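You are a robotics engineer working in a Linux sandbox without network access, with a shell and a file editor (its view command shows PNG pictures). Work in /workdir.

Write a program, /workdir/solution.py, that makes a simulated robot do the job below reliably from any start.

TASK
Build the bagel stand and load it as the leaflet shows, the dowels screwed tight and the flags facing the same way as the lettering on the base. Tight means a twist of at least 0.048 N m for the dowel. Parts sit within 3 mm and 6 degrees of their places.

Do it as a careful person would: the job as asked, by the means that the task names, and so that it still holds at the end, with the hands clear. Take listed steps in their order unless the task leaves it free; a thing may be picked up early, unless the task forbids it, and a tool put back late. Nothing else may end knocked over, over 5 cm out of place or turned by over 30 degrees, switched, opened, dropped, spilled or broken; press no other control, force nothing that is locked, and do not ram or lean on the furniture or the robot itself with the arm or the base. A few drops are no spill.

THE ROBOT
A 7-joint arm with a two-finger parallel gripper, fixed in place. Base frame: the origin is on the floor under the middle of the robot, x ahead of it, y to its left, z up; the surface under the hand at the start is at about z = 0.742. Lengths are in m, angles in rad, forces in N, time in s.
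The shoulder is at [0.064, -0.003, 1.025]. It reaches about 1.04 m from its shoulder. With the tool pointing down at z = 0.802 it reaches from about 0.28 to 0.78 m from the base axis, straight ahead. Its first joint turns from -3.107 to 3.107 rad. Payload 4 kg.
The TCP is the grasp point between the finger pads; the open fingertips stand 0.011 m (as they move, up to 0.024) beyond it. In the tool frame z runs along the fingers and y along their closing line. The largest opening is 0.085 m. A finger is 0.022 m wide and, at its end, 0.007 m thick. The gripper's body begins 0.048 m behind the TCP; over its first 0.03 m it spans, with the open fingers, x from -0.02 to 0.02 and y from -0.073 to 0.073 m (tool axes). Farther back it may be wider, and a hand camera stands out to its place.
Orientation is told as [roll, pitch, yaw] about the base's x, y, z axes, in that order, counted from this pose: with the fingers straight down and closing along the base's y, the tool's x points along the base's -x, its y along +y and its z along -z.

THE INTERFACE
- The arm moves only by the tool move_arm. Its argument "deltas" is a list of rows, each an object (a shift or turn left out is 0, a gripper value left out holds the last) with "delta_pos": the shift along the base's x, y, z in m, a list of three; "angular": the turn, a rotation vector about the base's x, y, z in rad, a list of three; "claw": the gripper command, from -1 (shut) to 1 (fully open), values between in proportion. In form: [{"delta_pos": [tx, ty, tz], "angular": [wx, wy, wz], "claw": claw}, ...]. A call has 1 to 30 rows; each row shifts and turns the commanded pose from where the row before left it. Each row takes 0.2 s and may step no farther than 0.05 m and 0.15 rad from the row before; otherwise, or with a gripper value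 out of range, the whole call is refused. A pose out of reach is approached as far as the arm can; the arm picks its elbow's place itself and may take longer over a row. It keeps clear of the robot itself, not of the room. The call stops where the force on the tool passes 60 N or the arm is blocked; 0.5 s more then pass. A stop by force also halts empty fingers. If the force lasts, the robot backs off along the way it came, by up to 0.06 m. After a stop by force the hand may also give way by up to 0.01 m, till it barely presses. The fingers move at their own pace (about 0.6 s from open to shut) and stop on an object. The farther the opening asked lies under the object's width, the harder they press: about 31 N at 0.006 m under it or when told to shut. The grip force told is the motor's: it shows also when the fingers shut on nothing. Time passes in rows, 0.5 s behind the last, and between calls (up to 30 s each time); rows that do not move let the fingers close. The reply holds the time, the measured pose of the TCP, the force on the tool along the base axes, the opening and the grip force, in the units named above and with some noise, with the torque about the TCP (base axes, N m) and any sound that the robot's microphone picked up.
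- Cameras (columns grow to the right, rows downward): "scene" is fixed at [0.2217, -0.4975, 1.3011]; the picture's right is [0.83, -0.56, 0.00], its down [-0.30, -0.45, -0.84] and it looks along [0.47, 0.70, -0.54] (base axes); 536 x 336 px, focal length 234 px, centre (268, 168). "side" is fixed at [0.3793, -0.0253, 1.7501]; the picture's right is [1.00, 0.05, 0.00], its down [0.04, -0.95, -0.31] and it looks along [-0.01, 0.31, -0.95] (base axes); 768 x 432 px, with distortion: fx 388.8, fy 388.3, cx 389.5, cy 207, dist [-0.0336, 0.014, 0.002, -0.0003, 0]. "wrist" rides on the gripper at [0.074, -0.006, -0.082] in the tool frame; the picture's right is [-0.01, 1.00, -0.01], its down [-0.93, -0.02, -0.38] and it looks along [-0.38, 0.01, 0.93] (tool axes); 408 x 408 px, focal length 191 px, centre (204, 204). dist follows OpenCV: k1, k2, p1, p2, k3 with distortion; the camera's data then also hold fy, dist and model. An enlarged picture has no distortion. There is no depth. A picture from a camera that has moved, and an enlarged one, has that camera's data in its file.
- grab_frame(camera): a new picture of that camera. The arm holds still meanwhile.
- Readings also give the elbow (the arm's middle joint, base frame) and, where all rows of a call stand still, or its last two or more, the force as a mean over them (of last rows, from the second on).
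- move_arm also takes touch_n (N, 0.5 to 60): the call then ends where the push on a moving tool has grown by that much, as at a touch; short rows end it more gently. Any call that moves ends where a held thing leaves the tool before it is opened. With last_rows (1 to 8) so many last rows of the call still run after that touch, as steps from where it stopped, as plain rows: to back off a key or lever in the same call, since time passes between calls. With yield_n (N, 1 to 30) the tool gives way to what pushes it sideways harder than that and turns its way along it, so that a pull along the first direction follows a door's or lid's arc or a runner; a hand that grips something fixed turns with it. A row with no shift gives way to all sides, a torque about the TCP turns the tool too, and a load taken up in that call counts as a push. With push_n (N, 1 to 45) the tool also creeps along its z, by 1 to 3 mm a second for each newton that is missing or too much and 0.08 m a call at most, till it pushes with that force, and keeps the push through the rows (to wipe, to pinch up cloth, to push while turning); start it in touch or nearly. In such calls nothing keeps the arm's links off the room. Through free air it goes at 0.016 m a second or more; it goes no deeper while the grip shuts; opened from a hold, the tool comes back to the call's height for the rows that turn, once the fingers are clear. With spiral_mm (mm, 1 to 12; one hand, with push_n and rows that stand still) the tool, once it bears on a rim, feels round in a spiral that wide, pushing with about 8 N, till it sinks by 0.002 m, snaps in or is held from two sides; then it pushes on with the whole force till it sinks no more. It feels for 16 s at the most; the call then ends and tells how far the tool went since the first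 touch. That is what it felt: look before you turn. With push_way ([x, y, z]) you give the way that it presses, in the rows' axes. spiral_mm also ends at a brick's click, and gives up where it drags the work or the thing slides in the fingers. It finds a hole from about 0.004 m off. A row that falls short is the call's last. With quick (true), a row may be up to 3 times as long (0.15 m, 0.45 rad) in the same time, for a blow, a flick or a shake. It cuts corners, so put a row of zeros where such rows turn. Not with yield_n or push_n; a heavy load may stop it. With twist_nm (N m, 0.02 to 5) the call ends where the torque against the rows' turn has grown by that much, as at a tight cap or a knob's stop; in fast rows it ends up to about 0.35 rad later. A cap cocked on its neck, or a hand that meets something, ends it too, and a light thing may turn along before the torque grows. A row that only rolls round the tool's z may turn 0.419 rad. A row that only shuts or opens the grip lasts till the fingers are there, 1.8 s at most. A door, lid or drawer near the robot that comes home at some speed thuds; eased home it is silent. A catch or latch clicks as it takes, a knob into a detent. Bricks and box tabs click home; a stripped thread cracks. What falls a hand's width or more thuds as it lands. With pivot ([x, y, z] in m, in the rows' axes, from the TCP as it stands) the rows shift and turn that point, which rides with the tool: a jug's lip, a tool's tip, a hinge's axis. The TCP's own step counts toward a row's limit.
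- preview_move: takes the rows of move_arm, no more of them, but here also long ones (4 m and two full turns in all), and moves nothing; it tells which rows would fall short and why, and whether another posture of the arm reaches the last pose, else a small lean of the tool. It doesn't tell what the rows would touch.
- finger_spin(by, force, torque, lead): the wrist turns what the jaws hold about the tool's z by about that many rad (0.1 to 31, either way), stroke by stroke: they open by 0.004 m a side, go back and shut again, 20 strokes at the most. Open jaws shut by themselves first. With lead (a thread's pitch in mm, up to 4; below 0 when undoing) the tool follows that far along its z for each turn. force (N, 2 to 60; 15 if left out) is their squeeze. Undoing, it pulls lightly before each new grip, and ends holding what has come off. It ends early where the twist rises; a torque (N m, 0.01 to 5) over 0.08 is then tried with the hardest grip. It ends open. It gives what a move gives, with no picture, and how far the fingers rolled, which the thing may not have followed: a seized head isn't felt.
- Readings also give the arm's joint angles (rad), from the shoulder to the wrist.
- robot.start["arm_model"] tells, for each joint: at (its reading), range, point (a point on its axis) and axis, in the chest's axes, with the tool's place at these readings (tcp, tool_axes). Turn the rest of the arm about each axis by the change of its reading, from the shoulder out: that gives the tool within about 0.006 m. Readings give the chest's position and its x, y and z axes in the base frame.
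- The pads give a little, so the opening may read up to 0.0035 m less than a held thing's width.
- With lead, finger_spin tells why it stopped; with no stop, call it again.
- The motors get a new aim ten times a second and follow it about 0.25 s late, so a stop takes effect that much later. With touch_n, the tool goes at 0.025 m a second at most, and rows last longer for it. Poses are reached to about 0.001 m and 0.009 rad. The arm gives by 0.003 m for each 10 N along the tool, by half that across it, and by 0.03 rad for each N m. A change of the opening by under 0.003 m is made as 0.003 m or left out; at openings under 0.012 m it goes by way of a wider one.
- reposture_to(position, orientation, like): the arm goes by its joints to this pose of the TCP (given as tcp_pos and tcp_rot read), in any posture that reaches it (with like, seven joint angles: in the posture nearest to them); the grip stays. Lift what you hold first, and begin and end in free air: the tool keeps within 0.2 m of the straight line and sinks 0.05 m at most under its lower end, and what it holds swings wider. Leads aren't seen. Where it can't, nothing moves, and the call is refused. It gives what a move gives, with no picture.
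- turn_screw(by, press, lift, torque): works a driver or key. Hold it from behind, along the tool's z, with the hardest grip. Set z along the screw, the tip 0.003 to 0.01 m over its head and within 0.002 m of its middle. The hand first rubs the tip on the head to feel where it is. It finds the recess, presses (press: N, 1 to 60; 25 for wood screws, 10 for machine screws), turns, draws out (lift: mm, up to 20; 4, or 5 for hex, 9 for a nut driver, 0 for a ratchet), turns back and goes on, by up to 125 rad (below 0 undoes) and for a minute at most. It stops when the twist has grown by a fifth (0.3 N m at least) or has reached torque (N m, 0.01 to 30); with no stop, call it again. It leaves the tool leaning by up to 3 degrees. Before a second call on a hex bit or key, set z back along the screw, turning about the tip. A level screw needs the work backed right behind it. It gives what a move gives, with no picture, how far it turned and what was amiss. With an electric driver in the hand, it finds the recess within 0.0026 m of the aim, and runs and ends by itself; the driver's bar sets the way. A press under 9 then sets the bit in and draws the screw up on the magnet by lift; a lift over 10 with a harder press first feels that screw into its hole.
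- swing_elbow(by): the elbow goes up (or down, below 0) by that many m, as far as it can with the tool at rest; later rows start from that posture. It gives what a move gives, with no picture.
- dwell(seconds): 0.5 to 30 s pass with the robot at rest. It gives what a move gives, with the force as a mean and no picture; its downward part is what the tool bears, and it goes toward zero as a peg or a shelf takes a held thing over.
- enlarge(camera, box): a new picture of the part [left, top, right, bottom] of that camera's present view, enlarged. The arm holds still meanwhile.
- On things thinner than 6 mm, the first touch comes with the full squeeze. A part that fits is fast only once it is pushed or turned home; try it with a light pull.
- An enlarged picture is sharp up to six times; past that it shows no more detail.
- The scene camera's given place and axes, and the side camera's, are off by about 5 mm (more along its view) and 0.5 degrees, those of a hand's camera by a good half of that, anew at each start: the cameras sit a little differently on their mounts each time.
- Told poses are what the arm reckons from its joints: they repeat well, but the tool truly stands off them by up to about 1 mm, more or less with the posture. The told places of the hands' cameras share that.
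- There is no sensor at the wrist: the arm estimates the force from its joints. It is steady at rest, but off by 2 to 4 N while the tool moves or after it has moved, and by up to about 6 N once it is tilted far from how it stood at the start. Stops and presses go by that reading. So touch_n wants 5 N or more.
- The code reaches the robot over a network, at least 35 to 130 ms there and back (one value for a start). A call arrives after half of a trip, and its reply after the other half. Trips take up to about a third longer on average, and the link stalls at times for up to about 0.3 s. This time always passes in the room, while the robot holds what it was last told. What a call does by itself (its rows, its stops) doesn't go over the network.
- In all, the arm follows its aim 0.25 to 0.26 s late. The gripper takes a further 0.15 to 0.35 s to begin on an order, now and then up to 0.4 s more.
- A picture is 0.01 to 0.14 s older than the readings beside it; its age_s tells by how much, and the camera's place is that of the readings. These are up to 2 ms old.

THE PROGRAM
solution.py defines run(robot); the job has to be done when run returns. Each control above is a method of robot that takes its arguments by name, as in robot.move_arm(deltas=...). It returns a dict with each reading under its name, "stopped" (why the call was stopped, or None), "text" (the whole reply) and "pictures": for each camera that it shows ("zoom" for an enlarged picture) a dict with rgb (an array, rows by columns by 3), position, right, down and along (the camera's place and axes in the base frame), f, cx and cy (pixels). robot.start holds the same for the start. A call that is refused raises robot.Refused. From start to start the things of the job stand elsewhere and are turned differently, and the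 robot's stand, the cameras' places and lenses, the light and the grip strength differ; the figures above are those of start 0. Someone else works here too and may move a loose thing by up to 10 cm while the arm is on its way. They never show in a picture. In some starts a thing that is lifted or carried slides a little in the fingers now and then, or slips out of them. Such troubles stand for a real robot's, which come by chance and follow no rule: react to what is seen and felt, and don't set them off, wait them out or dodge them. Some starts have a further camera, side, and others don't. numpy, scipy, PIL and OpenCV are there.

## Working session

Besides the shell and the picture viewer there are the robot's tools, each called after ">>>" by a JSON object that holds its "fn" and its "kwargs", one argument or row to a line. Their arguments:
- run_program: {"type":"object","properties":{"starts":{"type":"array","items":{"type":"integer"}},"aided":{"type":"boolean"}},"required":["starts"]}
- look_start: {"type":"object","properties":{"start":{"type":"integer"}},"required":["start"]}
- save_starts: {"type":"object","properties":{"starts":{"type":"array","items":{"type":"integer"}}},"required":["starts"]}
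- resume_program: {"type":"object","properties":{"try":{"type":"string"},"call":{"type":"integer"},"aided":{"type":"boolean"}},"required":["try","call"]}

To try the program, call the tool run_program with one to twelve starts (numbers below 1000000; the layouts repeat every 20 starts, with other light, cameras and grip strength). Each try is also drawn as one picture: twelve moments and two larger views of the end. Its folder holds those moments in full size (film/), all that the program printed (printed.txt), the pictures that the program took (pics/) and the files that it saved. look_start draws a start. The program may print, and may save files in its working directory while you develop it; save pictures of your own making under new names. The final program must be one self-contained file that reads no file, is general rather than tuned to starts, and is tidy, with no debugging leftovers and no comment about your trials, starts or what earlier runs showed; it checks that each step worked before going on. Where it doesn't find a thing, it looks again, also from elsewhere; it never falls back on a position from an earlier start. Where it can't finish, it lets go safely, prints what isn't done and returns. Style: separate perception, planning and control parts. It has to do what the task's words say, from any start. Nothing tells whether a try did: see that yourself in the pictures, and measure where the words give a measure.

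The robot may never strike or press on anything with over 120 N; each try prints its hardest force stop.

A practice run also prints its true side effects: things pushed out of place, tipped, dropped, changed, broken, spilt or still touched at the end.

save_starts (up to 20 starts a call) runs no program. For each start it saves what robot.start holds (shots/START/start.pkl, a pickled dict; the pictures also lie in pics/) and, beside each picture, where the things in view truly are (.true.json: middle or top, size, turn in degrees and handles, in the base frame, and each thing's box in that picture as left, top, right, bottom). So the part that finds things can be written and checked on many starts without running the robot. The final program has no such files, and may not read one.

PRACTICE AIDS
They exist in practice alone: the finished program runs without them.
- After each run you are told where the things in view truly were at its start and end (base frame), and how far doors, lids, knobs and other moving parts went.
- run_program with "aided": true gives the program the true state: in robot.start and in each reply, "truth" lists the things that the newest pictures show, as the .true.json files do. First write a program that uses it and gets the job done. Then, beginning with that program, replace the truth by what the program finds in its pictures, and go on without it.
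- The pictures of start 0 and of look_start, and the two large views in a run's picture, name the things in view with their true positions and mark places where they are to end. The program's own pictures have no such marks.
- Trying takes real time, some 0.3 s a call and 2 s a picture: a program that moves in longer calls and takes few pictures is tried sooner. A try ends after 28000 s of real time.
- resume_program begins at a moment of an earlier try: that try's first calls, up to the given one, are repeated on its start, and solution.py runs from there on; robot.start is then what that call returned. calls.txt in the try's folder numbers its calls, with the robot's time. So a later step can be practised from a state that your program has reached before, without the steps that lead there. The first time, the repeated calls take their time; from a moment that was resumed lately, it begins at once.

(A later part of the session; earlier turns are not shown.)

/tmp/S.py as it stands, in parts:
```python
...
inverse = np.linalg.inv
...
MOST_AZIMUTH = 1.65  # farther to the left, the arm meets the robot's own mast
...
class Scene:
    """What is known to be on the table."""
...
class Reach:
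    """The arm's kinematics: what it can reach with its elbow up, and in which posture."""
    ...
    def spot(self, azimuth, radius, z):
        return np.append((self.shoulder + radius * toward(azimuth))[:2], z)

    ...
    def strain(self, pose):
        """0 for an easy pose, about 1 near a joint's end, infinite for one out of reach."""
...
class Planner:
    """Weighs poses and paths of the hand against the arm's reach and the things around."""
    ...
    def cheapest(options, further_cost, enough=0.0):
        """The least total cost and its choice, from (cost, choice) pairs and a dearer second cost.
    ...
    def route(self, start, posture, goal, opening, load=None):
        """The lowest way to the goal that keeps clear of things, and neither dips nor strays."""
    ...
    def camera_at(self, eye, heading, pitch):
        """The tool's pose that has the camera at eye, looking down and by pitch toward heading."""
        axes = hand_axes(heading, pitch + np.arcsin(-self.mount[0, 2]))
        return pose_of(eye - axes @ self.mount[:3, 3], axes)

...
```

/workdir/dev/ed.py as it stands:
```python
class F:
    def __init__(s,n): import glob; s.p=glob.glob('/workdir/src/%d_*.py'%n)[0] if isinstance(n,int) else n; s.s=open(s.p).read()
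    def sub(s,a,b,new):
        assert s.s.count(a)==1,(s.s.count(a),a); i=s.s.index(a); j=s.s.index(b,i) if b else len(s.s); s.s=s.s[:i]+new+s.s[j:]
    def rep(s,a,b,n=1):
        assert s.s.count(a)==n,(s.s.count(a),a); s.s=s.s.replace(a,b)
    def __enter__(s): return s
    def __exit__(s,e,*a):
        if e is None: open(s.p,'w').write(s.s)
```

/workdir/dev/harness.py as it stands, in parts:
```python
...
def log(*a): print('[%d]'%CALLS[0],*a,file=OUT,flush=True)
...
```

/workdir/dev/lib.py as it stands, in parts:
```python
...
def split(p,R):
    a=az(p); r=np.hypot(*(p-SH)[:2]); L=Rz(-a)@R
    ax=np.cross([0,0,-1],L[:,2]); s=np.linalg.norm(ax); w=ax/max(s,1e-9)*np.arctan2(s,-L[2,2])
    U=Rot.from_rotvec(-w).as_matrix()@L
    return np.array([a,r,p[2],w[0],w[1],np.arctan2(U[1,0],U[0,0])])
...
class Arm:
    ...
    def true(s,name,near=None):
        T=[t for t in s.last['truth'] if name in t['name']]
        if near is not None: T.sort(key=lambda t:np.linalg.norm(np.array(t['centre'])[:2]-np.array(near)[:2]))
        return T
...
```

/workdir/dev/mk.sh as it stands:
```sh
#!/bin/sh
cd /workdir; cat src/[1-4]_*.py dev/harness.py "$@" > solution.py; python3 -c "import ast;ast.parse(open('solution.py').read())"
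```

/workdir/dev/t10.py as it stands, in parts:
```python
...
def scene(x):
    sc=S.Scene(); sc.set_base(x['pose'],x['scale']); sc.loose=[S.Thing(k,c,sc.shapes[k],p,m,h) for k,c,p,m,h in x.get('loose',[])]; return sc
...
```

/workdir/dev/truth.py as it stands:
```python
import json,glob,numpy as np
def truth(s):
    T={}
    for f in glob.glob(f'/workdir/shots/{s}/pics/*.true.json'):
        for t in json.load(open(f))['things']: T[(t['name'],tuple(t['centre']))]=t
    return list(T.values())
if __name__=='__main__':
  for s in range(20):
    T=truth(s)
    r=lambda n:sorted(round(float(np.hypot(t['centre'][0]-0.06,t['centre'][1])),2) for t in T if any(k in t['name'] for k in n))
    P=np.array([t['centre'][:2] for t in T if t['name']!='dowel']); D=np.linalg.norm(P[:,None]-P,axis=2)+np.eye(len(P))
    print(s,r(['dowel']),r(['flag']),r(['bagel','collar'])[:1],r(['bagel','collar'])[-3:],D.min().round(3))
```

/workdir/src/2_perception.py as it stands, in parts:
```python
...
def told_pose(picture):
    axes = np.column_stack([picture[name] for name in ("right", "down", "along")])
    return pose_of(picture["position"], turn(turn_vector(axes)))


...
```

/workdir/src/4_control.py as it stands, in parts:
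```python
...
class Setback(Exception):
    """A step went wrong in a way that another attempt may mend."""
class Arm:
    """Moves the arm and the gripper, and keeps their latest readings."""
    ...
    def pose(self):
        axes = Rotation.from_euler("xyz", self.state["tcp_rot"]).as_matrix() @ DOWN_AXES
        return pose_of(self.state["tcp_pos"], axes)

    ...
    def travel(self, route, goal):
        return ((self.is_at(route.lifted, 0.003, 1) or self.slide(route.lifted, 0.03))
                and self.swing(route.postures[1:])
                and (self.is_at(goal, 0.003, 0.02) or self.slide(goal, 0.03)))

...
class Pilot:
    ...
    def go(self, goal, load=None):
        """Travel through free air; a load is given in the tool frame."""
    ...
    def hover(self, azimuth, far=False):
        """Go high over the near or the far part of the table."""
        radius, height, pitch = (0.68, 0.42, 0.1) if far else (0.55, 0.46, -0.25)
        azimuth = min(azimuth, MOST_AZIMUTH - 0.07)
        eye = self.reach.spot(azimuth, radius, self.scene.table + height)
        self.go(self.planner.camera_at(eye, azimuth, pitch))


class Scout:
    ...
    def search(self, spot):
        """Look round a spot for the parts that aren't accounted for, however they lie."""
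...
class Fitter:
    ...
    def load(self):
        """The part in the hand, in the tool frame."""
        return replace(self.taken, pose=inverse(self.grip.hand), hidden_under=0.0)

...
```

View /workdir/runs/062_start1015/film.png

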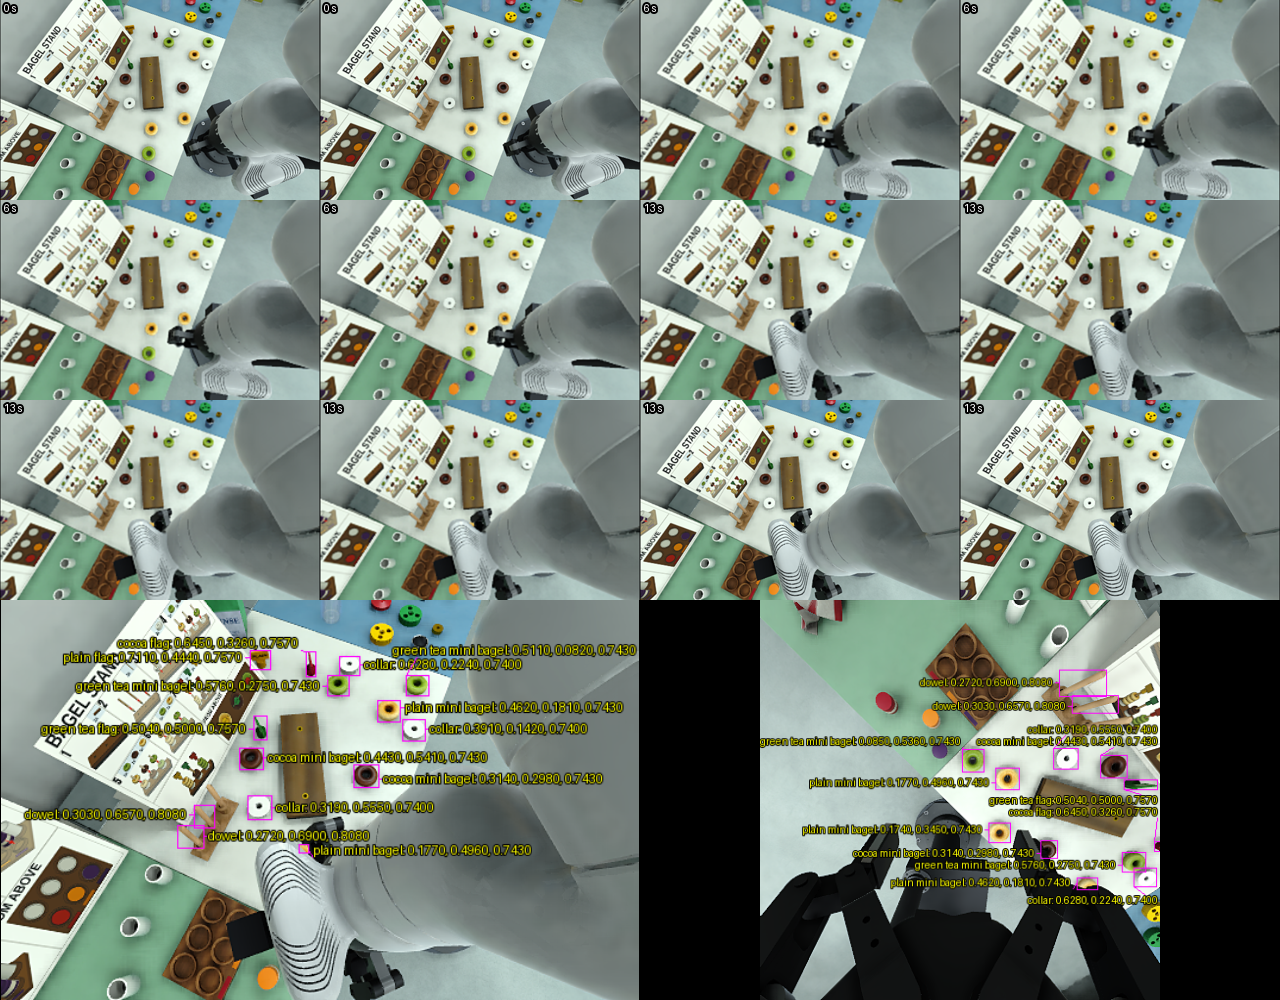

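```bash
cd /workdir && ls shots/1015/pics; python3 - <<'E'
import pickle,glob,numpy as np,cv2
np.set_printoptions(precision=3,suppress=True,linewidth=200)
S=[]
for f in sorted(glob.glob('shots/*/start.pkl')):
    s=int(f.split('/')[1]); d=pickle.load(open(f,'rb')); p=np.array(d['pictures']['scene']['position'])
    if p[0]<0.1 and 0.4<p[1]<0.55: print(s,p,np.array(d['pictures']['side']['position']) if 'side' in d['pictures'] else None,np.array(d['tcp_pos'])); S.append((s,d))
d=pickle.load(open('shots/1015/start.pkl','rb'))
print({k:v for k,v in d.items() if k not in('pictures','arm_model')})
ims=[cv2.resize(p['rgb'],(int(p['rgb'].shape[1]*500/p['rgb'].shape[0]),500)) for p in d['pictures'].values()]
cv2.imwrite('v/a.png',np.hstack(ims)[...,::-1])
E
for r in runs/*_start60 runs/*_start1058 runs/*_start1036; do echo $r; head -3 $r/log.txt | sed 's/{.*}//' | cut -c1-200; done; sed 's/{.*}//' runs/062_start1015/log.txt | grep reposture | cut -c1-160
```

```text
000_scene.json
000_scene.png
000_scene.true.json
000_side.json
000_side.png
000_side.true.json
000_wrist.json
000_wrist.png
000_wrist.true.json
1003 [0.051 0.498 1.456] [0.383 0.138 1.791] [0.491 0.047 1.061]
1004 [0.052 0.499 1.305] [0.225 0.343 1.772] [0.431 0.133 1.073]
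1011 [0.052 0.501 1.463] [0.032 0.233 1.779] [0.469 0.274 1.043]
1012 [0.052 0.5   1.306] [0.002 0.244 2.143] [0.458 0.035 1.032]
1015 [0.051 0.5   1.45 ] [0.262 0.235 1.762] [0.049 0.373 1.071]
1037 [0.052 0.499 1.307] [0.236 0.142 1.795] [0.46  0.004 1.059]
1051 [0.051 0.499 1.463] [0.468 0.454 2.189] [0.382 0.255 1.091]
1053 [0.053 0.499 1.306] [-0.091  0.429  2.109] [0.48  0.141 0.998]
1055 [0.052 0.5   1.45 ] [0.599 0.582 1.729] [0.363 0.281 1.074]
1062 [0.051 0.5   1.471] [0.126 0.344 1.83 ] [-0.114  0.445  1.013]
1068 [0.052 0.499 1.463] [0.208 0.255 1.839] [0.414 0.08  1.099]
1071 [0.051 0.499 1.303] [0.303 0.141 1.809] [ 0.46  -0.009  1.064]
1078 [0.052 0.501 1.449] [0.056 0.323 1.737] [0.445 0.117 1.033]
1081 [0.051 0.499 1.458] [0.078 0.279 1.797] [0.461 0.226 0.99 ]
1087 [0.051 0.499 1.301] [0.393 0.545 1.84 ] [0.384 0.285 1.026]
1091 [0.051 0.501 1.463] [0.552 0.614 2.16 ] [0.382 0.334 1.048]
1109 [0.053 0.5   1.467] [0.293 0.075 1.755] [ 0.477 -0.09   1.01 ]
1111 [0.052 0.5   1.303] [0.034 0.29  1.789] [0.494 0.315 1.005]
1118 [0.052 0.499 1.289] [0.105 0.442 1.752] [0.406 0.281 1.086]
14 [0.052 0.5   1.473] [0.086 0.337 1.797] [0.436 0.202 1.03 ]
39 [0.052 0.501 1.451] [0.205 0.237 1.792] [0.502 0.084 1.04 ]
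54 [0.052 0.5   1.473] [0.039 0.532 1.769] [0.47  0.273 1.005]
60 [0.051 0.498 1.3  ] [0.125 0.271 1.756] [0.05  0.372 1.094]
{'stopped': None, 'text': 'clock: 0.0\ntcp_pos: [0.0487, 0.373, 1.0713]\ntcp_rot: [0.0, 0.0, 0.002]\nforce: [0.0, 0.0, 0.0]\nft_torque: [0.0, 0.0, 0.0]\nopening: 0.0853\nfinger_force: 0.0\njoint angles: [1.595, 0.154, -0.003, 1.607, 0.002, 1.381, 1.545]\nelbow: [0.064, 0.065, 1.441]\nchest position: [-0.0001, -0.0, 1.0248]\nchest axes: [[1.0, 0.0002, 0.0], [-0.0002, 1.0, 0.0], [0.0, 0.0, 1.0]]', 'clock': 0.0, 'tcp_pos': [0.0487, 0.373, 1.0713], 'tcp_rot': [0.0, 0.0, 0.002], 'force': [0.0, 0.0, 0.0], 'ft_torque': [0.0, 0.0, 0.0], 'opening': 0.0853, 'finger_force': 0.0, 'joint angles': [1.595, 0.154, -0.003, 1.607, 0.002, 1.381, 1.545], 'elbow': [0.064, 0.065, 1.441], 'chest position': [-0.0001, -0.0, 1.0248], 'chest axes': [[1.0, 0.0002, 0.0], [-0.0002, 1.0, 0.0], [0.0, 0.0, 1.0]]}
runs/046_start60
[2] reposture_to search_base 0  t5 [0.0495 0.4782 1.1101] F [ 1.2 -3.9  0. ] op 0.0851 0.0N q [ 1.6  0.3  0.   1.3 -0.   1.4  0. ]    
[3] pic 0 search_base
[4] pic 1 search_base
runs/060_start1058
[2] reposture_to search_base 0  t5 [0.0474 0.4927 1.1011] F [-0.2  0.8  0.2] op 0.0851 0.1N q [ 1.6  0.3  0.   1.4 -0.   1.3 -0. ]    
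[3] pic 0 search_base
[4] pic 1 search_base
runs/062_start1058
[2] reposture_to search_base 0  t5 [0.0472 0.4926 1.1013] F [0.1 0.8 0.2] op 0.0851 0.1N q [ 1.6  0.3 -0.   1.4  0.   1.3 -0. ]    
[3] pic 0 search_base
[4] pic 1 search_base
runs/060_start1036
[2] reposture_to search_base 0  t5 [0.0509 0.4795 1.1071] F [-0.3 -0.5  0. ] op 0.0853 0.2N q [ 1.6  0.3  0.1  1.3 -0.   1.4  0. ]    
[3] pic 0 search_base
[4] pic 1 search_base
runs/061_start1036
[2] reposture_to search_base 0  t5 [0.0514 0.4802 1.1072] F [-0.8 -1.  -0.9] op 0.0853 0.2N q [ 1.6  0.3  0.1  1.3 -0.   1.4  0. ]    
[3] pic 0 search_base
[4] pic 1 search_base
[2] reposture_to search_base 0  t2 [0.0492 0.3957 1.0753] F [ 0.3  1.7 -0.7] op 0.0853 0.0N q [ 1.6  0.2  0.   1.6 -0.   1.3  1.3] the arm was blocked (arm near
[3] reposture_to search_base 0  t4 [0.0497 0.404  1.077 ] F [0.6 1.7 0.9] op 0.0853 0.1N q [ 1.6  0.2  0.   1.6 -0.   1.3  1.1] the arm was blocked (arm near th
[4] reposture_to search_base 0  t6 [0.0493 0.4077 1.0775] F [ 1.3  1.7 -0.6] op 0.0853 0.0N q [ 1.6  0.2  0.   1.6 -0.   1.3  1.1] the arm was blocked (arm near
[5] reposture_to search_base 0  t7 [0.05   0.409  1.0782] F [-0.8  0.9 -1.7] op 0.0853 0.0N q [ 1.6  0.2  0.   1.6 -0.   1.3  1.1] the arm was blocked (arm near
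[6] reposture_to search_base 0  t8 [0.0493 0.413  1.0775] F [ 2.6  0.5 -0.1] op 0.0853 0.1N q [ 1.6  0.2  0.   1.6 -0.   1.3  1. ] the arm was blocked (arm near
[7] reposture_to search_base 0  t10 [0.05   0.4188 1.0796] F [ 0.9  1.5 -0.2] op 0.0853 0.0N q [ 1.6  0.2  0.   1.5 -0.   1.3  0.9] the arm was blocked (arm nea
[8] reposture_to  0  t13 [0.0533 0.4895 1.0981] F [-1.2  0.6 -0.1] op 0.0853 0.2N q [ 1.6  0.2 -0.   1.4  0.   1.2 -0. ]    
```

View /workdir/v/a.png

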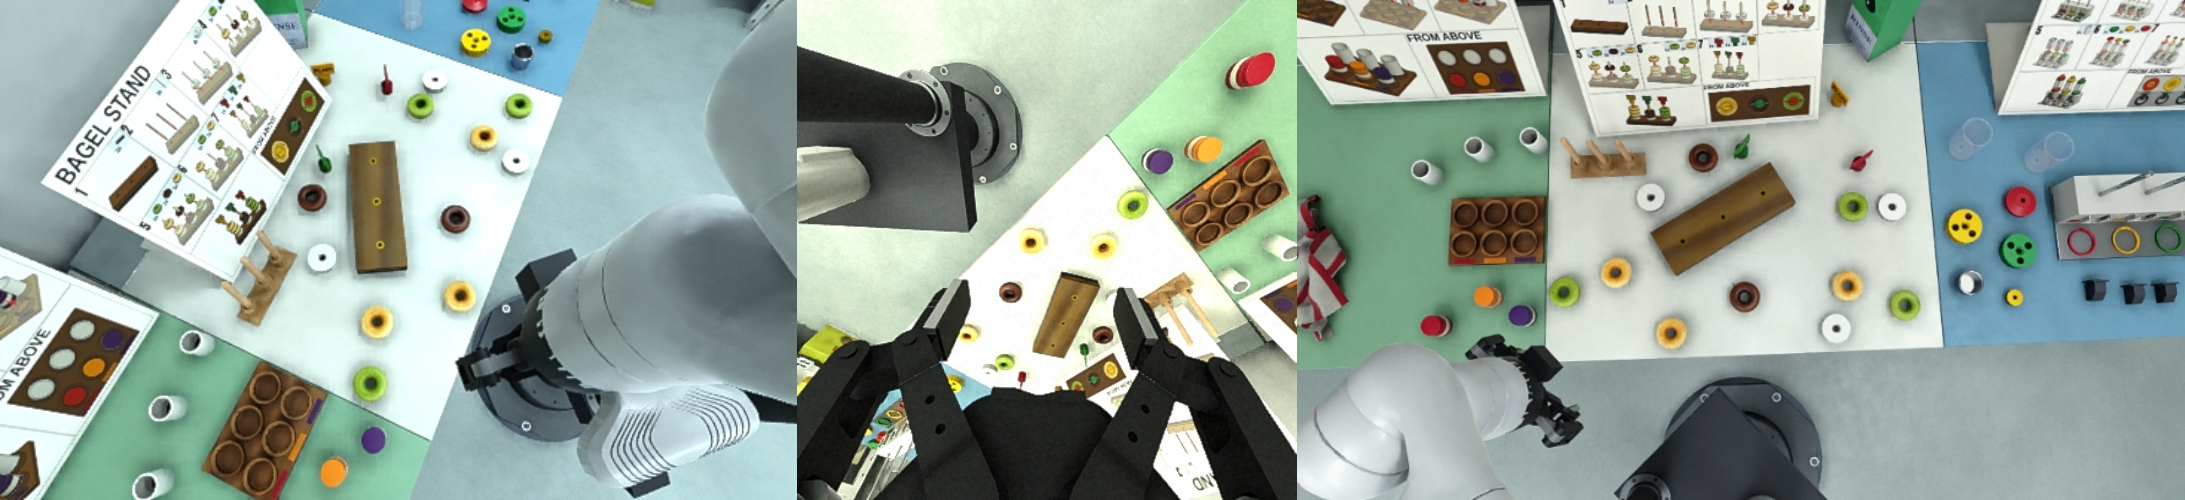

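```bash
cd /workdir && cat > dev/t51.py <<'E'
import re,glob,numpy as np,collections
C=collections.Counter()
for f in sorted(glob.glob('runs/0[4-9]*/log.txt')):
    if int(f[5:8])<47: continue
    rows=[]; t0=0
    for l in open(f):
        m=re.match(r'\[(\d+)\] (reposture_to|move_arm) (\S*) .* t(\d+) \[([^\]]*)\] F .* q \[([^\]]*)\]',l)
        if not m: continue
        q=np.array(m[6].split(),float); p=np.array(m[5].split(),float)
        lk=re.search(r"'like': \[([^\]]*)\]",l)
        if lk:
            like=np.array(lk[1].split(','),float)
            if like[0]>1.45: rows.append((m[3],round(like[0],2),round(like[1],2),q[2]))
    if rows: print(f[5:-8],[r for r in rows if r[0] not in('overview','survey','search_base')][:8], sum(r[0] in('overview','survey','search_base') for r in rows))
E
python3 dev/t51.py | sed 's/np.float64//g' | cut -c1-260
```

```text
048_start56 [('grasp', (1.47), (0.72), (-0.0)), ('revisit', (1.46), (0.53), (-0.0)), ('revisit', (1.46), (0.38), (-0.1)), ('revisit', (1.46), (0.38), (0.0))] 2
048_start58 [('inspect', (1.47), (0.14), (-0.1))] 2
048_start61 [] 3
048_start62 [('revisit', (1.49), (0.58), (-0.0)), ('inspect', (1.47), (0.4), (0.0)), ('revisit', (1.46), (0.8), (-0.0)), ('grasp', (1.46), (1.04), (0.0)), ('inspect', (1.47), (0.43), (-0.1)), ('inspect', (1.46), (0.4), (-0.0)), ('inspect', (1.47), (0.68), (0.1
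049_start63 [('inspect', (1.52), (0.69), (0.0))] 0
049_start64 [('revisit', (1.54), (0.62), (0.0))] 1
049_start70 [('inspect', (1.46), (0.37), (0.0)), ('inspect', (1.46), (0.32), (-0.0)), ('inspect', (1.46), (0.21), (-0.0)), ('inspect', (1.46), (0.22), (-0.0)), ('inspect', (1.46), (0.66), (0.0))] 0
049_start71 [('inspect', (1.46), (0.17), (-0.0)), ('revisit', (1.45), (0.53), (-0.0)), ('revisit', (1.49), (0.5), (-0.0)), ('inspect', (1.46), (0.14), (-0.0)), ('inspect', (1.46), (0.12), (-0.1)), ('inspect', (1.46), (0.12), (-0.1))] 0
049_start72 [('examine', (1.45), (0.78), (-0.0)), ('examine', (1.54), (1.01), (-0.0)), ('inspect', (1.5), (0.03), (-0.1))] 0
052_start70 [('inspect', (1.47), (0.36), (-0.0)), ('search', (1.46), (0.09), (-0.1)), ('inspect', (1.47), (0.36), (0.0))] 0
053_start66 [('revisit', (1.45), (0.22), (-0.0)), ('grasp', (1.59), (1.06), (0.1))] 1
053_start67 [('grasp', (1.47), (0.34), (-0.0)), ('grasp', (1.5), (0.29), (-0.0))] 3
053_start68 [('examine', (1.49), (0.61), (-0.1)), ('search', (1.48), (0.28), (-0.1)), ('examine', (1.48), (0.88), (0.0)), ('search', (1.46), (0.07), (-0.1)), ('search', (1.46), (0.07), (-0.1)), ('search', (1.53), (0.82), (0.0)), ('examine', (1.46), (0.65), (-0
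053_start73 [('inspect', (1.5), (0.49), (0.0)), ('inspect', (1.47), (0.43), (-0.0)), ('revisit', (1.47), (0.66), (-0.0)), ('inspect', (1.47), (0.5), (0.0)), ('inspect', (1.49), (0.73), (0.0)), ('inspect', (1.5), (1.04), (0.0)), ('inspect', (1.47), (0.51), (0.0
053_start75 [('inspect', (1.46), (0.45), (-0.0)), ('inspect', (1.46), (0.39), (-0.0))] 1
053_start79 [('inspect', (1.49), (0.2), (-0.1)), ('revisit', (1.48), (0.63), (-0.0))] 1
060_start1036 [('', (1.46), (0.44), (-0.0))] 2
060_start1058 [] 2
060_start1061 [] 2
060_start1098 [] 1
061_start1036 [('inspect', (1.45), (0.39), (0.0)), ('grasp', (1.47), (0.71), (0.0)), ('inspect', (1.45), (0.44), (0.0)), ('revisit', (1.47), (0.38), (-0.0)), ('grasp', (1.61), (1.09), (-0.0)), ('inspect', (1.46), (0.8), (0.0))] 2
061_start1089 [('inspect', (1.46), (-0.03), (-0.1))] 0
061_start1092 [('inspect', (1.49), (0.03), (-0.1))] 1
061_start1098 [('revisit', (1.54), (0.63), (0.0)), ('inspect', (1.46), (0.33), (-0.0)), ('grasp', (1.54), (0.57), (-0.0)), ('inspect', (1.47), (0.19), (-0.0)), ('inspect', (1.5), (0.08), (-0.1)), ('inspect', (1.47), (0.19), (-0.0))] 3
061_start1100 [('revisit', (1.45), (0.56), (0.0)), ('inspect', (1.48), (0.51), (-0.0))] 0
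061_start68 [('examine', (1.47), (0.46), (-0.0))] 0
062_start1015 [('', (1.58), (0.24), (-0.0))] 6
062_start1058 [('grasp', (1.54), (0.57), (-0.1))] 2
062_start1061 [('inspect', (1.47), (0.11), (-0.1))] 3
062_start1083 [('inspect', (1.46), (0.24), (-0.0)), ('revisit', (1.45), (0.55), (-0.0)), ('inspect', (1.46), (0.14), (0.0)), ('inspect', (1.48), (0.69), (0.0))] 0
062_start1102 [('revisit', (1.47), (0.6), (0.0)), ('revisit', (1.48), (0.4), (0.0)), ('revisit', (1.6), (0.7), (-0.0)), ('grasp', (1.46), (1.05), (-0.0)), ('revisit', (1.47), (0.37), (-0.0))] 0
062_start74 [('line_up', (1.48), (0.53), (0.0))] 1
```

```bash
cd /workdir && cp -r src old/src_ctx9a && python3 - <<'E'
import sys; sys.path.insert(0,'dev')
from ed import F
with F(3) as f:
    f.rep('''    def viewpoint(self, target,''','''    def vantage(self, azimuth, far):
        """A pose high over the near or far part of the table, farther right where that's easier."""
        radius, height, pitch = (0.68, 0.42, 0.1) if far else (0.55, 0.46, -0.25)
        options = []
        for heading in min(azimuth, MOST_AZIMUTH) - np.arange(0, 0.6, 0.05):
            eye = self.reach.spot(heading, radius, self.scene.table + height)
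            options.append((azimuth - heading, self.camera_at(eye, heading, pitch)))
        return self.cheapest(options, self.reach.strain)[1]

    def viewpoint(self, target,''')
with F(4) as f:
    f.rep('''        radius, height, pitch = (0.68, 0.42, 0.1) if far else (0.55, 0.46, -0.25)
        azimuth = min(azimuth, MOST_AZIMUTH - 0.07)
        eye = self.reach.spot(azimuth, radius, self.scene.table + height)
        self.go(self.planner.camera_at(eye, azimuth, pitch))
''','''        self.go(self.planner.vantage(azimuth, far))
''')
    f.rep('''        if not arm.travel(self.planner.route(arm.pose, arm.posture, goal, arm.opening, load), goal):
            raise Setback(f"the arm stopped on its way ({arm.state['stopped']})")
''','''        if not arm.travel(self.planner.route(arm.pose, arm.posture, goal, arm.opening, load), goal):
            if "blocked" in arm.state["stopped"]:
                self.reach.failed.append(goal)
            raise Setback(f"the arm stopped on its way ({arm.state['stopped']})")
''')
    f.rep('''        for offset in (0, -0.6, 0.6, -0.3, 0.3, -1.0, 1.0):
            self.pilot.hover(self.ahead + offset)
''','''        for azimuth in sorted(SWEEP_AZIMUTHS, key=lambda azimuth: abs(azimuth - self.ahead)):
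            self.pilot.hover(azimuth)
''')
    f.rep('''SURVEY_SHIFTS = 0, 0.15, -0.15
''','''SWEEP_AZIMUTHS = np.linspace(-1.2, 1.2, 7)
SURVEY_SHIFTS = 0, 0.15, -0.15
''')
E
dev/mk.sh; cat > dev/t52.py <<'E'
import sys,pickle,glob,json,numpy as np
sys.path.insert(0,'/workdir/dev')
from data import *
np.set_printoptions(precision=2,suppress=True,linewidth=200)
R=[]
for f in sorted(glob.glob('shots/*/start.pkl')):
    s=int(f.split('/')[1]); d=pickle.load(open(f,'rb'))
    re=S.Reach(d); sc=S.Scene(); 
    class Rb: start=d
    arm=S.Arm(Rb,re); mount=S.inverse(arm.pose)@S.told_pose(d['pictures']['wrist']); pl=S.Planner(sc,re,mount)
    b=None
    for g in glob.glob('shots/%d/pics/*.true.json'%s):
        T=json.load(open(g)); T=T if isinstance(T,list) else T.get('things',T)
        for t in T:
            if t['name'] in('base','wooden base','stand base') or 'base' in t['name']: b=t
    bp=np.array(b.get('middle',b.get('top'))) if b else np.zeros(3)
    st=[]
    for tb in (0.725,0.76):
        sc.table=tb
        for far in (0,1):
            for a in (0.5,1.9):
                p=pl.vantage(a,far); st.append(np.inf if p is None else re.strain(p))
                if a>1 and p is not None: st.append(re.azimuth(p[:3,3]))
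    R.append((s%20,s,re.azimuth(arm.pose[:3,3]),re.azimuth(bp),np.array(d['joint angles']),np.array(st)))
print(np.max([r[5] for r in R],axis=0)); print(np.min([r[5] for r in R],axis=0))
for k in range(20): print(k,'base',np.array([r[3] for r in R if r[0]==k]),'start',np.array([r[2] for r in R if r[0]==k]))
for r in R:
    if r[4][1]<0.1 or abs(r[4][2])>0.9: print(r[1],'%.2f %.2f'%r[2:4],r[4])
E
python3 dev/t52.py
```

```text
[0.31 0.32 1.46 0.05 0.08 1.46 0.42 0.42 1.46 0.07 0.1  1.46]
[0.12 0.12 1.41 0.01 0.01 1.41 0.17 0.17 1.41 0.01 0.01 1.41]
0 base [-3.14 -3.14  3.14  3.14 -3.14  3.14 -3.14  3.14] start [0.92 1.02 0.77 0.87 0.12 0.11 0.71 1.6 ]
1 base [-3.14 -3.14  3.14  3.14  3.14 -3.14 -3.14  3.14] start [0.58 0.8  1.29 0.53 1.47 0.51 1.35 1.47]
2 base [ 3.14 -3.14 -3.14 -3.14  3.14 -3.14 -3.14 -3.14] start [1.06 0.38 1.43 1.94 1.12 1.27 1.71 1.83]
3 base [ 3.14 -3.14  3.14  3.14  3.14 -3.14  3.14  3.14] start [0.11 0.57 0.19 1.64 1.09 1.11 0.66 0.92]
4 base [ 3.14  3.14 -3.14  3.14 -3.14 -3.14  3.14  3.14] start [0.34 1.1  0.41 1.29 0.98 1.57 1.34 0.77]
5 base [-3.14 -3.14 -3.14  3.14 -3.14  3.14 -3.14  3.14] start [ 1.3  -0.08  1.58  0.62  0.19  1.03  1.48  1.49]
6 base [ 3.14  3.14  3.14  3.14  3.14  3.14 -3.14 -3.14  3.14] start [1.08 1.76 1.09 1.12 0.85 0.27 1.76 0.47 1.09]
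7 base [ 3.14 -3.14 -3.14 -3.14  3.14  3.14 -3.14 -3.14 -3.14] start [1.6  1.26 0.4  0.28 0.72 1.14 1.8  1.63 1.62]
8 base [ 3.14  3.14  3.14 -3.14  3.14  3.14  3.14 -3.14  3.14  3.14] start [0.21 1.45 0.19 0.22 0.9  1.38 0.27 1.31 1.35 0.65]
9 base [-3.14  3.14  3.14 -3.14  3.14  3.14 -3.14  3.14  3.14] start [ 0.31 -0.4   0.75  1.24  0.94 -0.21 -0.45  1.28  0.62]
10 base [ 3.14  3.14  3.14 -3.14 -3.14 -3.14 -3.14 -3.14] start [0.82 0.93 0.62 0.95 0.28 1.52 1.03 1.2 ]
11 base [ 3.14  3.14  3.14 -3.14  3.14  3.14  3.14  3.14] start [ 0.59  1.4   0.67 -0.02  0.8   1.18  0.63  1.59]
12 base [ 3.14  3.14 -3.14 -3.14  3.14  3.14 -3.14  3.14] start [ 0.09 -0.1  -0.08  1.46 -0.    1.14  1.59  1.41]
13 base [-3.14 -3.14  3.14  3.14  3.14  3.14  3.14  3.14] start [-0.03  0.01  0.32  1.43  0.59  0.14  0.46  1.34]
14 base [-3.14 -3.14  3.14 -3.14 -3.14 -3.14 -3.14 -3.14 -3.14] start [1.7  1.34 0.88 0.44 1.14 1.89 0.49 1.32 0.59]
15 base [-3.14 -3.14  3.14  3.14 -3.14  3.14  3.14 -3.14] start [1.6  1.44 0.75 0.82 0.84 1.4  0.67 0.96]
16 base [ 3.14  3.14  3.14 -3.14  3.14 -3.14  3.14  3.14  3.14] start [0.78 1.79 0.44 0.58 1.95 0.38 0.37 0.26 1.43]
17 base [ 3.14  3.14 -3.14  3.14 -3.14  3.14 -3.14  3.14  3.14] start [0.27 0.01 1.67 1.48 0.86 1.47 0.7  1.54 0.51]
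18 base [-3.14 -3.14  3.14  3.14  3.14 -3.14 -3.14 -3.14] start [0.05 0.77 1.73 0.3  1.3  0.68 1.02 1.1 ]
19 base [-3.14 -3.14  3.14  3.14 -3.14  3.14  3.14  3.14] start [0.88 0.9  1.63 1.11 0.8  0.57 0.18 0.19]
1003 0.11 3.14 [-0.56  0.5  -1.09  1.43  0.44  1.48  2.63]
1004 0.34 3.14 [-0.39  0.35 -1.02  1.52  0.3   1.44  2.49]
1008 0.21 3.14 [-0.45  0.44 -1.03  1.4   0.38  1.51  2.58]
1009 0.31 -3.14 [-0.46  0.42 -1.14  1.5   0.38  1.46  2.45]
1012 0.09 3.14 [-0.68  0.45 -1.12  1.6   0.41  1.35  2.65]
1013 -0.03 -3.14 [-0.56  0.61 -0.95  1.37  0.49  1.4   2.76]
1017 0.27 3.14 [-0.69  0.41 -1.41  1.52  0.4   1.55  2.44]
1018 0.05 -3.14 [-0.58  0.62 -1.16  1.34  0.56  1.53  2.62]
1022 0.38 -3.14 [-0.36  0.41 -1.1   1.48  0.36  1.48  2.4 ]
1032 -0.10 3.14 [ 2.06 -0.7   1.42  1.62  0.69  1.63  2.5 ]
1033 0.01 -3.14 [-0.84  0.66 -1.59  1.46  0.67  1.67  2.45]
1037 0.01 3.14 [-0.84  0.76 -1.67  1.54  0.76  1.66  2.36]
1043 0.19 3.14 [-0.55  0.43 -1.08  1.61  0.38  1.34  2.57]
1048 0.19 3.14 [-0.36  0.62 -0.97  1.37  0.51  1.4   2.54]
1067 0.28 -3.14 [-0.42  0.41 -1.04  1.48  0.36  1.45  2.51]
1068 0.22 -3.14 [-0.75  0.41 -1.42  1.53  0.4   1.55  2.48]
1070 0.28 -3.14 [-0.42  0.43 -1.05  1.48  0.38  1.45  2.5 ]
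1071 -0.02 -3.14 [ 2.2  -0.77  1.39  1.58  0.76  1.69  2.38]
1078 0.30 3.14 [-0.45  0.44 -1.09  1.59  0.39  1.35  2.45]
1080 0.12 -3.14 [-0.65  0.43 -1.11  1.58  0.39  1.37  2.63]
1085 0.19 -3.14 [-0.47  0.44 -1.03  1.4   0.38  1.51  2.6 ]
1092 -0.00 3.14 [ 2.23 -0.81  1.34  1.57  0.79  1.73  2.33]
1100 0.11 3.14 [-0.45  0.58 -0.93  1.46  0.47  1.33  2.62]
1106 0.27 3.14 [-0.44  0.34 -1.    1.47  0.28  1.48  2.58]
1112 1.14 3.14 [ 1.13  0.08 -0.01  1.6   0.    1.46  2.  ]
1113 0.14 3.14 [-0.79  0.45 -1.38  1.57  0.44  1.49  2.53]
1116 0.38 -3.14 [-0.36  0.41 -1.07  1.54  0.36  1.41  2.4 ]
19 0.18 3.14 [-0.59  0.43 -1.13  1.57  0.39  1.4   2.57]
28 0.27 3.14 [-0.45  0.51 -1.12  1.55  0.46  1.38  2.43]
36 0.26 3.14 [-0.51  0.43 -1.15  1.52  0.39  1.45  2.49]
39 0.19 3.14 [-0.47  0.58 -1.13  1.43  0.52  1.46  2.49]
```

```bash
cd /workdir && cat > dev/t53.py <<'E'
import sys,pickle,glob,json,numpy as np
np.set_printoptions(precision=2,suppress=True,linewidth=200)
R=[]
for f in sorted(glob.glob('shots/*/start.pkl')):
    s=int(f.split('/')[1]); d=pickle.load(open(f,'rb')); p=d['pictures']['scene']
    e,a=np.array(p['position']),np.array(p['along']); g=e+a*(0.742-e[2])/a[2]
    R.append((s%20,np.arctan2(g[1],g[0]-.064),np.hypot(g[1],g[0]-.064)))
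B={}
for f in glob.glob('runs/0[4-6]*/x.pkl'):
    try: x=pickle.load(open(f,'rb')); g=x['pose'][:3,3]; B.setdefault(int(f.split('start')[1].split('/')[0])%20,set()).add(round(float(np.arctan2(g[1],g[0]-.064)),2))
    except Exception as e: pass
for k in range(20): print(k,B.get(k),np.array([r[1] for r in R if r[0]==k]),np.array([r[2] for r in R if r[0]==k]))
E
python3 dev/t53.py
```

```text
0 {0.76} [0.33 0.65 1.37 1.36 0.54 1.58 0.74 0.58] [0.68 0.6  0.44 0.29 0.6  0.63 0.61 0.25]
1 {0.97} [1.6  0.76 1.25 0.49 1.24 0.76 1.2  1.1 ] [0.34 0.65 0.56 2.48 0.4  0.29 1.35 0.6 ]
2 {1.12} [3.11 0.88 1.17 1.07 1.16 1.33 1.5  1.63] [0.48 0.64 0.35 0.51 0.48 0.47 0.39 0.38]
3 {0.89} [0.41 0.79 1.13 2.26 0.7  1.2  2.19 0.15] [0.27 0.35 2.35 0.28 0.98 1.02 0.54 0.46]
4 {0.92} [0.52 2.77 0.71 2.85 0.91 0.87 2.41 0.64] [0.41 0.32 0.58 0.28 1.33 0.67 0.23 1.06]
5 {0.64} [0.62 0.6  0.7  0.81 0.61 0.4  0.31 0.87] [0.52 1.04 0.48 2.39 1.22 0.22 1.22 0.41]
6 {1.01} [0.61 1.53 0.86 0.96 0.04 2.03 1.18 0.37 0.6 ] [0.3  0.39 0.69 0.79 0.45 0.19 0.6  1.13 0.98]
7 {0.93} [0.84 2.41 0.86 1.03 1.29 0.08 1.44 0.84 1.21] [0.51 0.8  0.34 0.32 0.26 0.56 0.37 0.51 0.3 ]
8 {0.87} [ 1.51  1.37  0.44  0.68  0.41 -0.07  0.96  0.78 -0.08  0.83] [0.54 1.06 0.75 0.52 0.72 0.69 0.88 0.44 0.75 0.62]
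9 {0.63} [1.43 0.23 0.06 0.18 0.45 0.63 0.57 1.49 0.35] [0.54 0.22 0.76 0.38 2.88 1.02 0.8  1.66 0.57]
10 {0.69} [ 0.19  0.25  0.76 -0.15  0.49  1.08 -0.03  0.22] [0.85 0.52 0.88 0.33 0.33 0.24 0.67 0.86]
11 {0.83} [1.02 0.86 0.83 1.04 1.21 0.25 1.08 1.01] [0.77 0.53 0.48 0.28 0.73 0.62 0.65 0.53]
12 {0.79} [0.76 0.55 0.58 1.23 0.61 0.6  0.71 1.18] [0.71 0.55 0.41 0.44 0.55 0.66 0.51 0.55]
13 {0.92} [1.74 0.73 0.85 0.62 1.13 1.36 1.82 0.43] [0.7  0.74 0.48 2.98 0.77 1.64 1.95 0.15]
14 {0.99, 1.02} [0.92 0.99 0.89 0.78 1.53 1.1  0.9  1.49 0.91] [0.57 0.6  0.57 0.52 0.26 0.56 0.81 0.54 0.64]
15 {0.92} [1.06 0.27 0.98 0.15 1.76 1.11 0.36 1.03] [0.48 0.41 0.67 0.77 0.2  0.98 0.27 0.22]
16 {1.05, 1.04} [1.15 1.17 1.96 1.71 1.49 0.81 1.21 1.4  2.26] [0.43 0.54 0.29 1.27 0.41 0.58 0.48 0.36 0.52]
17 {0.75} [1.15 0.49 0.47 0.6  2.19 1.42 0.67 1.51 1.21] [0.48 0.51 1.1  1.28 2.69 0.57 0.17 0.69 1.69]
18 {0.94} [1.22 1.12 1.02 0.97 2.01 0.72 2.07 1.31] [0.24 0.34 1.45 0.88 2.99 0.42 0.3  0.34]
19 {0.92} [1.11 0.07 0.91 2.14 0.37 0.4  0.23 0.86] [0.42 0.58 1.18 1.43 0.92 0.9  0.53 0.89]
```

```bash
cd /workdir && python3 - <<'E'
import sys; sys.path.insert(0,'dev')
from ed import F
with F(3) as f:
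    f.rep('''        options = []
        for heading in min(azimuth, MOST_AZIMUTH) - np.arange(0, 0.6, 0.05):
            eye = self.reach.spot(heading, radius, self.scene.table + height)
            options.append((azimuth - heading, self.camera_at(eye, heading, pitch)))
        return self.cheapest(options, self.reach.strain)[1]
''','''        z = self.scene.table + height
        poses = {heading: self.camera_at(self.reach.spot(heading, radius, z), heading, pitch)
                 for heading in min(azimuth, MOST_AZIMUTH) - np.arange(0, 0.6, 0.05)}
        return poses[min(poses, key=lambda heading: self.reach.strain(poses[heading]) - heading)]
''')
with F(4) as f:
    f.rep('''        for azimuth in sorted(SWEEP_AZIMUTHS, key=lambda azimuth: abs(azimuth - self.ahead)):
''','''        for azimuth in SWEEP_AZIMUTHS:
''')
    f.rep('np.linspace(-1.2, 1.2, 7)','np.linspace(1.2, -1.2, 9)')
E
dev/mk.sh; python3 dev/lint.py; cat dev/c2.py dev/mk.sh; python3 dev/t52.py | head -2
```

```text
unused top ['run']
long [('tumbled_candidates', 36), ('resting_place', 33), ('drag', 33)]

def _run(self):
    self.persist(self.prepare)
    seen={}
    for l in LOG:
        for t in l['truth'] or []:
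            if t['name'] in('collar','plain mini bagel'): seen[tuple(np.round(t['centre'][:2],2))]=t
    done=[]
    for t in seen.values():
        c=np.array(t['centre'])
        if any(norm(c-d)<0.02 for d in done): continue
        done.append(c); kind='collar' if t['name']=='collar' else 'bagel'
        p=Thing(kind,'white',self.scene.shapes[kind],np.eye(4)).resting(np.append(c[:2],self.scene.table))
        with suppress(Setback): self.pilot.look_at(p.points,0.1,0.25,distance=0.33)
    print([(t.colour,round(t.match,2)) for t in self.scene.loose][-6:],len(self.scene.loose))
Job.run=_run
#!/bin/sh
cd /workdir; cat src/[1-4]_*.py dev/harness.py "$@" > solution.py; python3 -c "import ast;ast.parse(open('solution.py').read())"
[0.31 0.32 1.46 0.05 0.08 1.46 0.42 0.42 1.46 0.07 0.1  1.46]
[0.12 0.12 1.41 0.01 0.01 1.41 0.17 0.17 1.41 0.01 0.01 1.41]
```

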